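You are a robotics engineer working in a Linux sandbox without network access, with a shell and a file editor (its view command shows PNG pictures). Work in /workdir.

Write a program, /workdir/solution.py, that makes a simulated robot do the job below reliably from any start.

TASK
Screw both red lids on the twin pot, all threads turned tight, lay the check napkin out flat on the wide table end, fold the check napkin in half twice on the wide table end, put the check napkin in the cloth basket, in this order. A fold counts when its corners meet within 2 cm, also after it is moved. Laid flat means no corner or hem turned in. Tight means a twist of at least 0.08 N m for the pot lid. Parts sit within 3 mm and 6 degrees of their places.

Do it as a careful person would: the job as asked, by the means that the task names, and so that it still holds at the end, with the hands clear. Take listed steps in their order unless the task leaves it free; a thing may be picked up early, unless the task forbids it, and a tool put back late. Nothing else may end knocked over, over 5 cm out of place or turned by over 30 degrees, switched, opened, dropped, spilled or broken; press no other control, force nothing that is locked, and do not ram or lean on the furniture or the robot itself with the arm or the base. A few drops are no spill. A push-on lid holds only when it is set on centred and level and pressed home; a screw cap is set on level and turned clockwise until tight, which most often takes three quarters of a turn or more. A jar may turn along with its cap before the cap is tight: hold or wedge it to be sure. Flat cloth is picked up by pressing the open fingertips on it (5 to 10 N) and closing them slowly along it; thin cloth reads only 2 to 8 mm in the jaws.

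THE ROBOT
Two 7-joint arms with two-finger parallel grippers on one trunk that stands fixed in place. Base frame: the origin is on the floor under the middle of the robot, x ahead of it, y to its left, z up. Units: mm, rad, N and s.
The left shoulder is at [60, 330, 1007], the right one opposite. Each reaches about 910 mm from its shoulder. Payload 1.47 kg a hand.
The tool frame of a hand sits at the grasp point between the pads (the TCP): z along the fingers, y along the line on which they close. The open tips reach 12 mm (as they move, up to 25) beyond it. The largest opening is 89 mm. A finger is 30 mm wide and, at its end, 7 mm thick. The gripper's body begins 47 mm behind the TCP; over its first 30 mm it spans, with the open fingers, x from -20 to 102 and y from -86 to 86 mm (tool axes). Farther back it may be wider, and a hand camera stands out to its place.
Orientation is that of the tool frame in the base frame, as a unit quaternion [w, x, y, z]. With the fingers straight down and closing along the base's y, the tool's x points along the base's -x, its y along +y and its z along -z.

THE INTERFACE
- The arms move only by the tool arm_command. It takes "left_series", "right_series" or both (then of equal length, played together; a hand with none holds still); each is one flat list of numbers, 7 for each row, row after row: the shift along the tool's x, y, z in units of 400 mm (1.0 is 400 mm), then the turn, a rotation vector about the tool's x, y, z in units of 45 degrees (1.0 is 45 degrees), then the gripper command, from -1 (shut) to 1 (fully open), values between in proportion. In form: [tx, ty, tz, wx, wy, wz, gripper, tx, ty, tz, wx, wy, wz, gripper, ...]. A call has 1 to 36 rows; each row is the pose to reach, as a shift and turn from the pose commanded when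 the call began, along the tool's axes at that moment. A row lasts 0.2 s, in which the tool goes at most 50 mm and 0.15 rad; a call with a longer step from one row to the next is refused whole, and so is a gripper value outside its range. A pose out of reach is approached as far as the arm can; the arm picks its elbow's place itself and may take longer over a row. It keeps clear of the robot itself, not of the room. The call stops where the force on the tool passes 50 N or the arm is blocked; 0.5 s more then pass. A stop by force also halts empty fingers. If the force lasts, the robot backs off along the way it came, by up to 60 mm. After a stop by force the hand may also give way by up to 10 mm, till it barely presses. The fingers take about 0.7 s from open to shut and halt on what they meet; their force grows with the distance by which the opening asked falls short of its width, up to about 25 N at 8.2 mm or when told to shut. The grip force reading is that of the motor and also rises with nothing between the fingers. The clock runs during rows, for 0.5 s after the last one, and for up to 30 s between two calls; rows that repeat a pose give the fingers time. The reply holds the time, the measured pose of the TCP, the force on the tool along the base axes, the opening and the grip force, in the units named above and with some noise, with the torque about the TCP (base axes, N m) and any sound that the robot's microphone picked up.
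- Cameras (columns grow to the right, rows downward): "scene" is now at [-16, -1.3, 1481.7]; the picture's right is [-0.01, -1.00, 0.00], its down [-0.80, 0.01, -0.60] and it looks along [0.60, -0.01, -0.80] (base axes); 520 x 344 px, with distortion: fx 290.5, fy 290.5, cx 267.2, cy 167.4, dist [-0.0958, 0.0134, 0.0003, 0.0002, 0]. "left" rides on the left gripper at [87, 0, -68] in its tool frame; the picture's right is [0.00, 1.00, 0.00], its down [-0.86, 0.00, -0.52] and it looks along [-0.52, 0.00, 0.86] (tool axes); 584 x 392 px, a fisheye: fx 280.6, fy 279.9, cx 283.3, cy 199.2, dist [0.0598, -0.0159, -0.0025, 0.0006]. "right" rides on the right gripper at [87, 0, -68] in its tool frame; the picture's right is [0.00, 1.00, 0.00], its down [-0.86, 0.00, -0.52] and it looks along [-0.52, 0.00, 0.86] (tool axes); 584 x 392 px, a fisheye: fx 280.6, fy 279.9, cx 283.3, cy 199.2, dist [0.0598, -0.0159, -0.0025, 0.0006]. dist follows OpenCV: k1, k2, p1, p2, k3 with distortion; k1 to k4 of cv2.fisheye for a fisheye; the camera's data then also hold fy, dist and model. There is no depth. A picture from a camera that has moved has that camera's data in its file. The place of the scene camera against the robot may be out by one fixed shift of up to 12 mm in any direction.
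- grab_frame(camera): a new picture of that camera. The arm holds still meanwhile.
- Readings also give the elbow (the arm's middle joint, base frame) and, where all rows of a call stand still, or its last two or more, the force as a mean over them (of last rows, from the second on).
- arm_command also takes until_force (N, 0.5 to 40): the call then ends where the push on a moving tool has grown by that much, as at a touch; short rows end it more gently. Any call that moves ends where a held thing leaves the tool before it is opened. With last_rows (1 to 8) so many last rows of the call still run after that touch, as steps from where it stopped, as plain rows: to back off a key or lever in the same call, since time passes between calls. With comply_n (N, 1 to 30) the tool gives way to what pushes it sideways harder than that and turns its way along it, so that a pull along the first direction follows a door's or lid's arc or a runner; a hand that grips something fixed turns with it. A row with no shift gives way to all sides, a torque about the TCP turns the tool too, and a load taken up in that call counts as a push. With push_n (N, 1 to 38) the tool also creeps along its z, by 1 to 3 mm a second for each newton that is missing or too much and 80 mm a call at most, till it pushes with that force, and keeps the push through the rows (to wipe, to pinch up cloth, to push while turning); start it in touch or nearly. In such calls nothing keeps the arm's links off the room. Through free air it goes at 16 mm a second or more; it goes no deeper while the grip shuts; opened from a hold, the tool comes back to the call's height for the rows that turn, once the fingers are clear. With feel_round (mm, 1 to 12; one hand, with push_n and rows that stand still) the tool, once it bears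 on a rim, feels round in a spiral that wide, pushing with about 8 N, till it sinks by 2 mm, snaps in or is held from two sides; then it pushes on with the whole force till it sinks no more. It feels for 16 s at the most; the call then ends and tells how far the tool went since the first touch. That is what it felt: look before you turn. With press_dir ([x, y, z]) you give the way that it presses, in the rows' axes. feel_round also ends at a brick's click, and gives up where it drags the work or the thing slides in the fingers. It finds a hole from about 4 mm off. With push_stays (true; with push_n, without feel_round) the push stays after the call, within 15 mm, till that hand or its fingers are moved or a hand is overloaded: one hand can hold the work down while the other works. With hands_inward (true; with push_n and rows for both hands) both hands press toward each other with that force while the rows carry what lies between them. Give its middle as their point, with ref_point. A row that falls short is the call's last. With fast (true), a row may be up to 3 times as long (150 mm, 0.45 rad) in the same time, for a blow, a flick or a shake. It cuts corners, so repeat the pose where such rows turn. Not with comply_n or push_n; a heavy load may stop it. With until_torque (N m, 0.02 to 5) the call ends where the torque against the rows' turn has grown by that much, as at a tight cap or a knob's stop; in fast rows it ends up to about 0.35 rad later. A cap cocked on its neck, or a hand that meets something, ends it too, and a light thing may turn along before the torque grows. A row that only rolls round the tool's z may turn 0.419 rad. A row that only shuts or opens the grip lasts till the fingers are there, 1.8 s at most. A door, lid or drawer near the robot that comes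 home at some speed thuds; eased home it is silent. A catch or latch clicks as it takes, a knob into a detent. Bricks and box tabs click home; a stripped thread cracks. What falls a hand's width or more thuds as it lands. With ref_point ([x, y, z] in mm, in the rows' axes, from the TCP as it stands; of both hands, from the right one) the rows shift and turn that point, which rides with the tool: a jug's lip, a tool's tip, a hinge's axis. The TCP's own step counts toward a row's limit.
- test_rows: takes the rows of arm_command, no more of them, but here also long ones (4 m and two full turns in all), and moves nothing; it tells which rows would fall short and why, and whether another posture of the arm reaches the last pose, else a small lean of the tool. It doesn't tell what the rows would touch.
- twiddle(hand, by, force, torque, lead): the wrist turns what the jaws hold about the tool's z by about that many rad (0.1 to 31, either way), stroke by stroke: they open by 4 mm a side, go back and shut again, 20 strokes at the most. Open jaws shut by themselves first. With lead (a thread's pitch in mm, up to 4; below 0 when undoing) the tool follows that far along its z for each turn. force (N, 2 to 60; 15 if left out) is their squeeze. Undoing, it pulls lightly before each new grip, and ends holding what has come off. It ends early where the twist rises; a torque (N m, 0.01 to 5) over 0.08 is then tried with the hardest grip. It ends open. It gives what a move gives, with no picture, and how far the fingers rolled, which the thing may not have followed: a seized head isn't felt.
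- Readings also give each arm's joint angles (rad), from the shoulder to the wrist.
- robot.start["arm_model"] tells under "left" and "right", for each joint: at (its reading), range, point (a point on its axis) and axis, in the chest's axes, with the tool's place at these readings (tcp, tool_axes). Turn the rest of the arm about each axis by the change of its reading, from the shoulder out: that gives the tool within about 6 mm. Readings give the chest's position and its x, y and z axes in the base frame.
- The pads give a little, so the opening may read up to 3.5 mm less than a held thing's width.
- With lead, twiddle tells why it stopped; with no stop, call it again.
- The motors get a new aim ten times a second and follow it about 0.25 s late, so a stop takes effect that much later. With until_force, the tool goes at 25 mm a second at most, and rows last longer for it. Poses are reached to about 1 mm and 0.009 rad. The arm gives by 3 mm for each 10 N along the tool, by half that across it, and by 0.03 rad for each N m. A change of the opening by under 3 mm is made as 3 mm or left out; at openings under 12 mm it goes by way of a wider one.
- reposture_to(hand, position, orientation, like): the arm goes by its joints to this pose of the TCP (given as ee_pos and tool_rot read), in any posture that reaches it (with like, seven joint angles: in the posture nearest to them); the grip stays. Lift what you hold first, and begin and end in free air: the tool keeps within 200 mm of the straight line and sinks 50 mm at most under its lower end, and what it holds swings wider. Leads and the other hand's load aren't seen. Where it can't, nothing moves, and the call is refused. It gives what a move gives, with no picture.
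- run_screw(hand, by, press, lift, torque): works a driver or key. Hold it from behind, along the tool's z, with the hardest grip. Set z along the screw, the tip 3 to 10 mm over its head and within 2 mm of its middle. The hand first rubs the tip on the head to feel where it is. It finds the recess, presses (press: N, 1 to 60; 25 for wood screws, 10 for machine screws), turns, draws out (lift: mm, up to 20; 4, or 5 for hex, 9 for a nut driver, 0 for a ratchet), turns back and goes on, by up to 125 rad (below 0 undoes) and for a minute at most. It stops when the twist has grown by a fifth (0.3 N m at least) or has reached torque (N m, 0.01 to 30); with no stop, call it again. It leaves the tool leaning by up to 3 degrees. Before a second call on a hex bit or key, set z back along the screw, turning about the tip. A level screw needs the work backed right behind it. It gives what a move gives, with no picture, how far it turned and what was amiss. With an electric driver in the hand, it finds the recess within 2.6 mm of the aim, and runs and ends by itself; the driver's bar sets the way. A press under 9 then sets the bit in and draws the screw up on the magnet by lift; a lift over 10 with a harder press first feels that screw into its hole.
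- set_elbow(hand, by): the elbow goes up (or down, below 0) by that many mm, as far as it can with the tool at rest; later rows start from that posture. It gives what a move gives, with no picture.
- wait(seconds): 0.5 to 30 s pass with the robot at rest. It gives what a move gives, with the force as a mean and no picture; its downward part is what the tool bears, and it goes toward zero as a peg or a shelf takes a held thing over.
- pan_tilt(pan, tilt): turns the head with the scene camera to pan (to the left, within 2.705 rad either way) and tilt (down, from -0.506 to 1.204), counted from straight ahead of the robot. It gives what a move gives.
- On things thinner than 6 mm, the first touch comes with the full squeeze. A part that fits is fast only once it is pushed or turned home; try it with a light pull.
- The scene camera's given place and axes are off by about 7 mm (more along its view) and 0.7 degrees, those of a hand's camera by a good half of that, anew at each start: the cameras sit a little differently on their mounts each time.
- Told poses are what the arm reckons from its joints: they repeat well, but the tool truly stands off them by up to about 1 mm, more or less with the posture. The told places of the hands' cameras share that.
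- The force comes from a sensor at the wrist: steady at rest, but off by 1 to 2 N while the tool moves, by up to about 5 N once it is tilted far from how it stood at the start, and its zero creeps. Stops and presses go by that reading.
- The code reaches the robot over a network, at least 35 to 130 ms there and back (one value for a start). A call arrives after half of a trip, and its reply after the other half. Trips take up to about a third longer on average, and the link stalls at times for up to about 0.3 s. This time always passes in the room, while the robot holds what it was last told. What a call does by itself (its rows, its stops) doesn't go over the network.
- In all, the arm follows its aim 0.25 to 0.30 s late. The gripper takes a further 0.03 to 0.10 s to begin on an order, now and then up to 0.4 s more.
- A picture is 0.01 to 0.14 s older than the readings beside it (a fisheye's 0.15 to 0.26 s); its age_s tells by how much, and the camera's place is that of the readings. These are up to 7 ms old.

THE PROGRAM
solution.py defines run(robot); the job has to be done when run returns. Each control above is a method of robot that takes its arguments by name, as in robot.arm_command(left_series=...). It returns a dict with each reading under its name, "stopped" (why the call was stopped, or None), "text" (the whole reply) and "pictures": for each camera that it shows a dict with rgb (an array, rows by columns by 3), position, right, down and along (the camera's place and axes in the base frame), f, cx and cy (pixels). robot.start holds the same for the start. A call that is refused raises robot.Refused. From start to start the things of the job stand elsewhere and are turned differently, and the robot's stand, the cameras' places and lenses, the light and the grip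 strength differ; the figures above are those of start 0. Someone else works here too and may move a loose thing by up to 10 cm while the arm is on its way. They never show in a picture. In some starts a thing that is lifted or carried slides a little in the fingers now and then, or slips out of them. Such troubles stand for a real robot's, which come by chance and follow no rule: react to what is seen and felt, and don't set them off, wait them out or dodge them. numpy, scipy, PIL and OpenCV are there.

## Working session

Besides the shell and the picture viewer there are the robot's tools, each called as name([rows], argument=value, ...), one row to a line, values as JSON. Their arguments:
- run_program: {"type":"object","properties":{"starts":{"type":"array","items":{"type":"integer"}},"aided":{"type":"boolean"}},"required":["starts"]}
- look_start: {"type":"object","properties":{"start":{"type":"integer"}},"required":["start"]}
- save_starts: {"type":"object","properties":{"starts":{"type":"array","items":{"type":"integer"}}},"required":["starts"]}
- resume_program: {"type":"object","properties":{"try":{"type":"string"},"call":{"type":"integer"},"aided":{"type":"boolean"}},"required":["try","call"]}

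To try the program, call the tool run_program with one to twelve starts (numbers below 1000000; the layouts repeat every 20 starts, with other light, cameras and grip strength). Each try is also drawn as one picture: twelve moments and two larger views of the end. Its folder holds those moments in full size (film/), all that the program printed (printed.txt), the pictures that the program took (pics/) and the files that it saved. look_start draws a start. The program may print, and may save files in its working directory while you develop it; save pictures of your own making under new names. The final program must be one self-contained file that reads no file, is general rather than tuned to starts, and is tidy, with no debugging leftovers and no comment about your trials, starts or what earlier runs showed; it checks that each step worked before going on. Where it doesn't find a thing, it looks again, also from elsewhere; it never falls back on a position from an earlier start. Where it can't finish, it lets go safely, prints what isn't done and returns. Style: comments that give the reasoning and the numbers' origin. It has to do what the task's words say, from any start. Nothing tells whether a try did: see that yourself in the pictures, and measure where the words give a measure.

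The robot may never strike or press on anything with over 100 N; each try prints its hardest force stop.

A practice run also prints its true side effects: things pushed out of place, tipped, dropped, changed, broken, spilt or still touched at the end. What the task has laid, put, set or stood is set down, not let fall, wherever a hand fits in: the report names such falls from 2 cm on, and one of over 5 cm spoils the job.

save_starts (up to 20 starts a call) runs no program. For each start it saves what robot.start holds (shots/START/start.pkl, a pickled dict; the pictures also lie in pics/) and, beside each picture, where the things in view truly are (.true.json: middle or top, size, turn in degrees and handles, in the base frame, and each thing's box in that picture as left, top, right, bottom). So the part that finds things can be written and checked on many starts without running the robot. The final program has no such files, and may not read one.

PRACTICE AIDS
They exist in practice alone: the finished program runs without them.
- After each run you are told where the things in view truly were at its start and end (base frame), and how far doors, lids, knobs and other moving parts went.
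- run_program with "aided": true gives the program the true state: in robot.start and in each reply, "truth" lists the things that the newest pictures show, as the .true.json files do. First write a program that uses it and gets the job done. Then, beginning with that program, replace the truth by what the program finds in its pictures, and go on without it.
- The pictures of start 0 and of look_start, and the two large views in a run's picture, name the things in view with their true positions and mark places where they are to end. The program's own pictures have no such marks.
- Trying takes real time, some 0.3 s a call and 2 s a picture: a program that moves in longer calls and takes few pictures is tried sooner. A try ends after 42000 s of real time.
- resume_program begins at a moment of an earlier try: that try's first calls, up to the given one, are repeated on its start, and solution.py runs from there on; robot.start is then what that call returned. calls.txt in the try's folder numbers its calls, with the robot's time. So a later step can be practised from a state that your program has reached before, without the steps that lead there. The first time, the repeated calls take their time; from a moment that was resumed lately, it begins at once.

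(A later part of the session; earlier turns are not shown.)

```bash
cd /workdir; wc -l src/*.py; cat src/70_fold.py
```

```text
   69 src/10_head.py
  188 src/20_camera.py
  255 src/30_body.py
   96 src/35_survey.py
  137 src/40_lidvision.py
  162 src/45_lids.py
  136 src/50_napvision.py
  383 src/60_spread.py
  136 src/70_fold.py
   78 src/80_basket.py
   66 src/90_main.py
 1706 total


# ---------------------------------------------------------------- folding

# A pinch raises a crest. Pinched at both ends of its middle line and lifted, the napkin hangs
# doubled with its corners level, and drawn out along the table it lies folded.

DRAG = 60.0          # a lay is this much longer than what hangs
HEEL = 12.0          # a leaning finger touches this far behind the middle of its end


def measure(body, near, floor=0.0):
    """The corners of the folded napkin near that place, seen from as nearly overhead as can be."""
    return mean_corners(two_views(body, near, 380, 16, floor))


def lean_needed(*poses):
    """How far ahead hands must lean to reach all of these poses, each a dict by hand."""
    for extra in range(0, 60, 2):
        if all(within_reach(hand, leant(pose, extra)) for pair in poses for hand, pose in pair.items()):
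            return extra
    return np.inf


def leant(pose, extra):
    return replace(pose, lean=np.add(pose.lean, extra * AHEAD))


def in_step(poses):
    """The poses, all leant ahead as far as the farthest needs, so that the hands keep their distance."""
    extra = lean_needed(poses)
    if extra == np.inf:
        raise Setback("out of the arms' reach")
    return {hand: leant(pose, extra) for hand, pose in poses.items()}


def follow(body, legs, **how):
    legs = [in_step(leg) for leg in legs]
    body.move({hand: [leg[hand] for leg in legs] for hand in legs[0]}, **how)


def carry(body, grips, stations, **how):
    """Take the hands from their grips through stations of (level shift, height, further lean)."""
    follow(body, [{hand: Pose(above(pose.tip[:2] + shift, height), pose.yaw, np.add(pose.lean, lean))
                   for hand, pose in grips.items()} for shift, height, lean in stations], **how)
    check_held(body, *grips)


def leave_crest(body, hands, crest, onward):
    """Let go of a crest that high, and tip it over onward with the hind finger on the way up."""
    body.grip(hands, 0.75 * crest + 3)
    follow(body, [{hand: body.pose(hand).shifted([*ahead * onward, rise]) for hand in hands}
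                  for ahead, rise in ((0, 0.6 * crest), (crest, 0.7 * crest), (crest, 70))], step=15)


def lay_doubled(body, grips, length, start, direction, lean):
    """Lift the crest till the halves of that length of cloth hang, shift it by start and lay it out that way."""
    crest, raised = PINCH / 2, max(pose.tip[2] for pose in grips.values()) - TABLE_Z
    depth = length / 2 - crest
    carry(body, grips, [(0, raised + depth + 28, 0), (start, raised + depth + 24, 0)], step=25, rest=2)
    # Hems that land steeply buckle and tuck under, so they graze the table at 1 in 2 and bend back.
    # In the end they slide, which draws all layers taut.
    carry(body, grips, [(start + share * (depth + DRAG) * direction, raised + height, -share ** 2 * lean * direction)
                        for share, height in ((0.22, depth - 10), (0.43, depth - 42), (0.85, depth / 5), (1, 6 + lean / 5))],
          step=16)
    leave_crest(body, grips, crest, direction)


def fold_lengthwise(body, layout, corners):
    """Fold the flat napkin into a strip that lies along the table's front edge."""
    near_left, near_right, far_right, far_left = corners
    ends = {"left": (near_left + far_left) / 2, "right": (near_right + far_right) / 2}
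    along = unit(ends["left"] - ends["right"])
    grips = {hand: pinch_pose(layout, hand, end - 22 * SIDE[hand] * along, across(along))
             for hand, end in ends.items()}
    pinch(body, grips)
    start = (layout.front + NEAR_HEM + SHORT / 2 + DRAG - corners[:, 0].mean()) * AHEAD
    lay_doubled(body, grips, SHORT, start, across(along), 15)


def plan_crosswise(layout, hems, crest, along):
    """The grips for the second fold and the y at which its lay starts, with the least lean that reaches.

    The hands stand one behind the other, their cameras turned outward. The near one leans out of
    the far one's way; the arms aren't mirror images, so the left one has to lean more."""
    def grips(far, lean, shift=0.0, height=0.0):
        rows = ((far, hems - 8 * outward, 0, lean),
                (OTHER[far], crest + 11 * outward, 180 * SIDE[far], lean + (7 if far == "left" else 14)))
        return {hand: Pose(above(heel + HEEL * outward + shift * LEFTWARD, height + FINGER_WIDTH / 2 * np.sin(np.radians(tilt))),
                           jaw_yaw(along, 180) + turn, tilt * outward, PINCH + 2) for hand, heel, turn, tilt in rows}

    # The lay is 250 long, and the fingers need 55 more before they are higher than the basket.
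    outward, middle, options = -across(along), layout.spot(0)[1], []
    for far in SIDE:
        for start in np.arange(middle + layout.gap / 2 - 305, middle - layout.gap / 2 + 15, -10):
            extra = lean_needed(*(grips(far, 15, y - hems[1], height)
                                  for y, height in ((hems[1], 215), (start, 215), (start + 250, 6))))
            # Among equals, the arms stay farthest apart where the lay is centred a little to the far hand's side.
            options.append((extra + 10 * (far == "right") + abs(start + 125 - 75 * SIDE[far]) / 100, far, extra, start))
    _, far, extra, start = min(options, default=(0, "", np.inf, 0))
    if extra > 20:
        raise Setback("no room or reach for the second fold")
    return grips(far, 15 + extra), start


def fold_crosswise(body, layout, corners):
    """Fold the strip in half. Each degree by which the grips' line is askew parts the corners by 6 mm.

    Inside the strip a pinch takes the upper layer alone. At the very hems it takes the lower one
    too, so the hands lean and bear on the cloth only with their fingers' heels."""
    near_left, near_right, far_right, far_left = corners
    along = unit(near_left + far_left - near_right - far_right)
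    # The half underneath goes the longer way round the crest, and gets 2 mm more.
    hems, crest = (far_left + far_right) / 2 - 2 * along, (near_left + near_right) / 2 - 2 * along
    grips, start = plan_crosswise(layout, hems, crest, along)
    body.move({hand: [leaning(hand, pose.shifted([0, 150 * SIDE[hand], 130]))] for hand, pose in grips.items()})
    pinch(body, grips, force=7)
    lay_doubled(body, grips, LONG, (start - hems[1]) * LEFTWARD, along, 0)
    part_hands(body, *SIDE)


# A fold's outline is as much too large as its layers lie askew. With the corners met, the round
# crests make it this large:
STRIP_WIDTH, PACKET_LENGTH = SHORT / 2 + 2, LONG / 2 + 6


def strip_error(corners):
    """How far apart the corners lie after the first fold, whose crest is the near side."""
    near, right, far, left = side_lengths(corners)
    return float(np.hypot(2 * (max(left, right) - STRIP_WIDTH), far - near - 6))


def packet_error(corners):
    """How far apart the corners lie after the second fold, whose crest is the left side."""
    near, right, far, left = side_lengths(corners)
    return float(np.hypot(2 * (far - PACKET_LENGTH), 1.4 * (right - STRIP_WIDTH)))
```

```bash
cd /workdir; cat dev/q12.py; cat /tmp/off.py; cat /tmp/lay.py; cat dev/rb.sh; cat dev/build.sh; cat dev/hook.py; cat dev/full.py; cat dev/q7.py
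```

```text
MEASURED={67:[[506, 242], [509, -173], [646, -173], [644, 249]],76:[[361, 345], [354, -70], [491, -73], [499, 347]]}
def run(robot):
    b,L=start(robot)
    try:
        c=np.array(MEASURED[b.n],float); nl,nr,fr,fl=c
        along=unit(nl+fl-nr-fr); hems=(fl+fr)/2; crest=(nl+nr)/2; out=-across(along)
        far,near='left','right'; st=-45
        grips={h:Pose(above(p,15*np.sin(np.radians(l))),jaw_yaw(along,180)+t,l*out,op) for h,p,t,l,op in ((far,hems+(12-IN)*out,0,LEAN,OP),(near,crest+(NIN+12)*out,180,LEAN+7,NOP))}
        log('>> fold_crosswise')
        b.move({h:[leaning(h,p.shifted([0,150*SIDE[h],130])),p.shifted([0,0,100]),p.shifted([0,0,45])] for h,p in grips.items()},rest=2)
        for h,p in grips.items():
            by=Napkin(b.look(h),p.tip,90,TABLE_Z+3).to_middle(p.tip[:2],along); log('END middle',h,round(p.tip[1]+by,1))
            grips[h]=p.shifted([*(by+OFF)*along,0])
        def snap(tag): log('SNAP',tag,b.opening('left'),b.opening('right')); b.picture(far)
        def close(h,F,op):
            p=replace(grips[h],tip=np.array([*grips[h].tip[:2],b.pose(h).tip[2]]))
            b.go(h,*[replace(p,opening=o) for o in [op]*4+list(np.linspace(op,0,int(op/5)+1))],push_n=F)
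        touch_down(b,grips)
        lev={h:replace(p,tip=np.array([*p.tip[:2],b.pose(h).tip[2]])) for h,p in grips.items()}
        b.move({h:[replace(p,opening=p.opening*k) for k in [1]*PRE+list(np.linspace(1,0,ROWS))] for h,p in lev.items()},push_n=F)
        b.move({h:[b.pose(h).shifted([0,0,10])] for h in SIDE},rows=3,rest=1); snap('up')
        lay_doubled(b,grips,LONG,(st-hems[1])*LEFTWARD,along,0)
        log('END',cs(b).tolist(),spreadof(b))
    except Setback as e: print(e)
OFF=-1.5;F=11;OP=32;IN=19;NIN=3;NOP=32;LEAN=15;PRE=6;ROWS=8;LAY=[[(55,179,0),(107,147,0),(211,38,0)],[(245,30,0)],[(272,28,0)],[(280,6,0)]]
def lay_doubled(body, grips, length, start, direction, lean):
    crest, raised = PINCH / 2, max(pose.tip[2] for pose in grips.values()) - TABLE_Z
    depth = length / 2 - crest
    carry(body, grips, [(0, raised + depth + 28, 0), (start, raised + depth + 24, 0)], step=25, rest=2)
    for part in LAY:
        carry(body, grips, [(start + d * direction, raised + height, -l * direction) for d, height, l in part], step=16)
    leave_crest(body, grips, crest, direction)
#!/bin/bash
# rb.sh 'RUN:CALL RUN:CALL' dev/x.py : build for resumes of those runs (state picked by the clock)
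cd /workdir; python3 - "$1" > /tmp/state.py <<'P'
import pickle,glob,sys,numpy as np
S=[]
for a in sys.argv[1].split():
    r,c=a.split(':'); r='runs/'+r; s=pickle.load(open(r+'/state.pkl','rb'))
    t=[float(l.split()[1]) for l in open(r+'/calls.txt') if l.split()[0]==c][0]
    S.append({'n':int(r.split('start')[1]),'key':t,'L':(float(s['L'][0]),*[np.round(x,1).tolist() for x in s['L'][1:]]),'mount':{h:np.array(m).tolist() for h,m in s['mount'].items()}})
print('STATES='+repr(S))
print([(s['n'],s['key']) for s in S],file=sys.stderr)
P
shift; dev/build.sh dev/hook.py /tmp/state.py "$@"
#!/bin/bash
cd /workdir; cat src/*.py "$@" > solution.py; python3 -m py_compile solution.py && rm -rf __pycache__

# ======== DEV HOOK (not part of the final program)
import pickle, time as _time
np.set_printoptions(suppress=True, linewidth=220, precision=1)
_LOG=[]; _N=[0]; _T0=_time.time()
def log(*a):
    if not _LOG: _LOG.append(open('log.txt','w'))
    _print(*a,file=_LOG[0],flush=True)
_print=print
def print(*a): _print(*a); log('PRINT',*a)
def truth(b,name): return [t for t in b.readings.get('truth') or [] if t['name']==name]
def tline(b):
    if not b.readings.get('truth'): return ''
    if getattr(b,'stage','lids')=='lids':
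        return ' | '+' '.join(f"{t['name'][-3:]}{[int(v) for v in t['centre']]}{t['yaw']:.0f}/{t['tilt']}".replace(' ','') for t in b.readings['truth'] if 'pot' in t['name'] and 'tray' not in t['name'])
    t=truth(b,'check napkin')
    return f" | {np.array(t[0]['own_corners']).astype(int).tolist()} top{t[0]['top_z']:.0f} o{t[0]['lies_open']}".replace(', ',',') if t else ''
_send=Body.send
def send(b,series,options):
    r=_send(b,series,options); _N[0]+=1; s=f"#{_N[0]} t={b.readings['clock']:.1f} "
    for h in series:
        p=b.pose(h); g=series[h][-1]
        s+=f"{h[0].upper()}{np.round(p.tip-[0,0,720],1).tolist() if p.tip[2]<735 else np.round(p.tip-[0,0,720]).astype(int).tolist()} y{p.yaw:.0f} l{np.round(p.lean).astype(int).tolist()} e{distance(p.tip,g.tip):.1f} op{b.opening(h)} F{b.force(h).tolist()} tz{b.twist(h)} j={np.round(b.readings[h+'_joint angles'],1).tolist()} ".replace(', ',',')
    snd=[l for l in b.readings['text'].split('\n') if 'sound' in l or 'heard' in l or 'short' in l]
    log(s,options or '',('ASKED' if 'asked' in r else r[:200]) if r else '',snd or '',tline(b).strip()); return r
Body.send=send
_pic=Body.picture
def picture(b,camera):
    r=b.robot.grab_frame(camera=camera); _N[0]+=1
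    if 'truth' in r: b.readings['truth']=r['truth']
    p=r['pictures'][camera]
    pickle.dump({'pic':p,'readings':{k:v for k,v in b.readings.items() if k not in('pictures','arm_model')},'mount':b.mount,'camera':camera},open(f'v{_N[0]:03d}_{camera}.pkl','wb'))
    log(f'#{_N[0]} pic',camera); return p
Body.picture=picture
_init=Body.__init__
def init(b,robot):
    _init(b,robot)
    if not hasattr(robot,'_w'):
        robot._w=1; f=robot.reposture_to
        def g(**k):
            _N[0]+=1; h=k['hand']
            try: r=f(**k)
            except robot.Refused as e: log(f'#{_N[0]} reposture REFUSED',e); raise
            log(f'#{_N[0]} t={r["clock"]:.1f} reposture',h,b.readings[h+'_joint angles'],r[h+'_joint angles'],r['stopped'] or ''); return r
        robot.reposture_to=g
    for h in SIDE:
        if b.readings[h+'_finger_force']>8: b.asked[h]=0 if b.opening(h)<20 else 45
Body.__init__=init

def start(robot):
    b=Body(robot); b.stage='nap'; L=Layout()
    if robot.start['clock']<0.1:
        b.park('left','right'); robot.pan_tilt(pan=0,tilt=0.92); _N[0]+=1
        L.survey(View(b.picture('scene')),(620,0),(380,850))
        for p in truth(b,'twin pot'): L.pot=[np.array(p['centre'][:2])+s*41*heading(p['yaw']) for s in (1,-1)]
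    else:
        key=robot.start['clock']; STATE=min(STATES,key=lambda s:distance(s['key'],key)); b.n=STATE['n']; log('STATE',b.n)
        L.front,L.tray,L.basket,*pot=map(np.array,STATE['L']); L.pot=list(pot[0]) if pot else []
        b.mount={h:np.array(m) for h,m in STATE['mount'].items()}; b.mount_fit={h:1 for h in SIDE}
    return b,L
def keep(b,L): pickle.dump({'L':(L.front,L.tray.round(1).tolist(),L.basket.round(1).tolist(),np.round(L.pot,1).tolist()),'mount':{h:m.tolist() for h,m in b.mount.items()}},open('state.pkl','wb'))
def report(n):
    c=n.corners(); log('SEEN',c.round().astype(int).tolist(),'sides',side_lengths(c).round().astype(int).tolist(),'gaps',n.corner_gaps().round().astype(int).tolist(),'area',round(n.area/LONG/SHORT,3),'skew',round(skew(c)))
_ov=overview
def overview(b,L):
    n=_ov(b,L); keep(b,L); log('gap',round(L.gap),L.spot(0).round()); report(n); return n
def _named(f):
    def g(*a,**k):
        log('>>',f.__name__); return f(*a,**k)
    return g
for _k in 'swap_to_flap catch_lowest take_long_hem take_near_hem lay_back draw_out put_down fold_lengthwise fold_crosswise put_in_basket make_room iron smooth take_crest'.split(): globals()[_k]=_named(globals()[_k])
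def spreadof(b):
    t=truth(b,'check napkin')
    if t:
        c=np.array(t[0]['own_corners']); return np.linalg.norm(c[:,None]-c,axis=2).round(1)[np.triu_indices(4,1)].tolist()
_le=lid_edge
def lid_edge(v,p):
    r=_le(v,p); log('edge',round(r,1)); return r
_hi=home_in
def home_in(*a):
    r=_hi(*a); log('home',np.round(r,1)); return r
_hang=hang
def hang(b,*a):
    r=_hang(b,*a); t=truth(b,'check napkin'); s=''
    if t:
        c=np.array(t[0]['own_corners'])
        for h in SIDE:
            d=np.linalg.norm(c-b.pose(h).tip,axis=1); s+=f' {h[0]}:c{d.argmin()}@{d.min():.0f}'
    log('HANG',round(r),s); return r
_pn=Napkin.pinch_near
def _pn2(n,L,hand,goal,*a,**k):
    r=_pn(n,L,hand,goal,*a,**k); log('GOAL',hand,np.round(goal).astype(int).tolist(),'->',np.round(r.tip[:2]).astype(int).tolist(),round(r.yaw)); return r
Napkin.pinch_near=_pn2
_lc=lowest_corner
def lowest_corner(*a):
    r=_lc(*a); log('LOWEST',None if r[0] is None else np.round(r[0]).astype(int).tolist(),np.round(r[1])); return r
_uh=upper_half
def upper_half(f,o):
    r=_uh(f,o); log('UPPER',r,round(np.log(f.stripes(o,heading(-62))/f.stripes(o,heading(62))),1)); return r
_ho=hangs_open
def hangs_open(b):
    r=_ho(b); log('OPEN',r); return r
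def cs(b): return np.array(truth(b,'check napkin')[0]['own_corners']) if truth(b,'check napkin') else None
_ms=measure; _L=[]
def measure(b,near,*a):
    r=_ms(b,near,*a)
    t=truth(b,'check napkin')
    log('MEAS',r.round().astype(int).tolist(),side_lengths(r).astype(float).round(1).tolist(),'strip',round(strip_error(r),1),'packet',round(packet_error(r),1))
    if t: log('TRUE',np.array(t[0]['own_corners']).astype(int).tolist(),spreadof(b),'top',t[0]['top_z'],t[0]['lies_open'])
    return r
_dn=do_napkin
def do_napkin(b,L):
    b.stage='nap'; log('NAPKIN t',b.readings['clock'],round(_time.time()-_T0)); return _dn(b,L)
_tv=two_views
def two_views(b,near,height,*a):
    r=_tv(b,near,height,*a)
    if height==410:
        c=mean_corners(r); own=cs(b); s=''
        if own is not None:
            o=np.array([own[np.linalg.norm(own[:,:2]-p,axis=1).argmin()] for p in c]); off=np.median(o[:,:2]-c,0)
            s=' '.join(f"c{np.linalg.norm(own[:,:2]-c[k],axis=1).argmin()}:in{(o[k,:2]-off-c[k])@unit(np.sign(c.mean(0)-c[k])):.0f}z{o[k,2]-720:.0f}" for k in range(4))+f' off{off.round()} tskew {skew(o[:,:2]):.0f}'
        log('FLAT blunt',[int(r[k//2].bluntness(c[k])) for k in range(4)],'skew',round(skew(c)),side_lengths(c).round().astype(int).tolist(),s)
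    return r
_pc=plan_crosswise
def plan_crosswise(*a):
    g,s=_pc(*a); log('PLAN',{h:np.round(p.lean).tolist() for h,p in g.items()},round(s)); return g,s
ROUNDS=2
_run=run
def run(robot):
    f=robot.pan_tilt
    def g(**k): _N[0]+=1; return f(**k)
    robot.pan_tilt=g
    _run(robot); print('real',round(_time.time()-_T0))
MEASURED={67:[[506, 242], [509, -173], [646, -173], [644, 249]],76:[[361, 345], [354, -70], [491, -73], [499, 347]]}
def run(robot):
    b,L=start(robot)
    try:
        fold_crosswise(b,L,np.array(MEASURED[b.n],float))
        log('END',cs(b).tolist(),spreadof(b))
        packet=measure(b,L.spot(NEAR_HEM + SHORT / 4, 70))
        packet = measure(b, put_in_basket(b, L, packet), BASKET_FLOOR + 2)
    except Setback as e: print(e)
```

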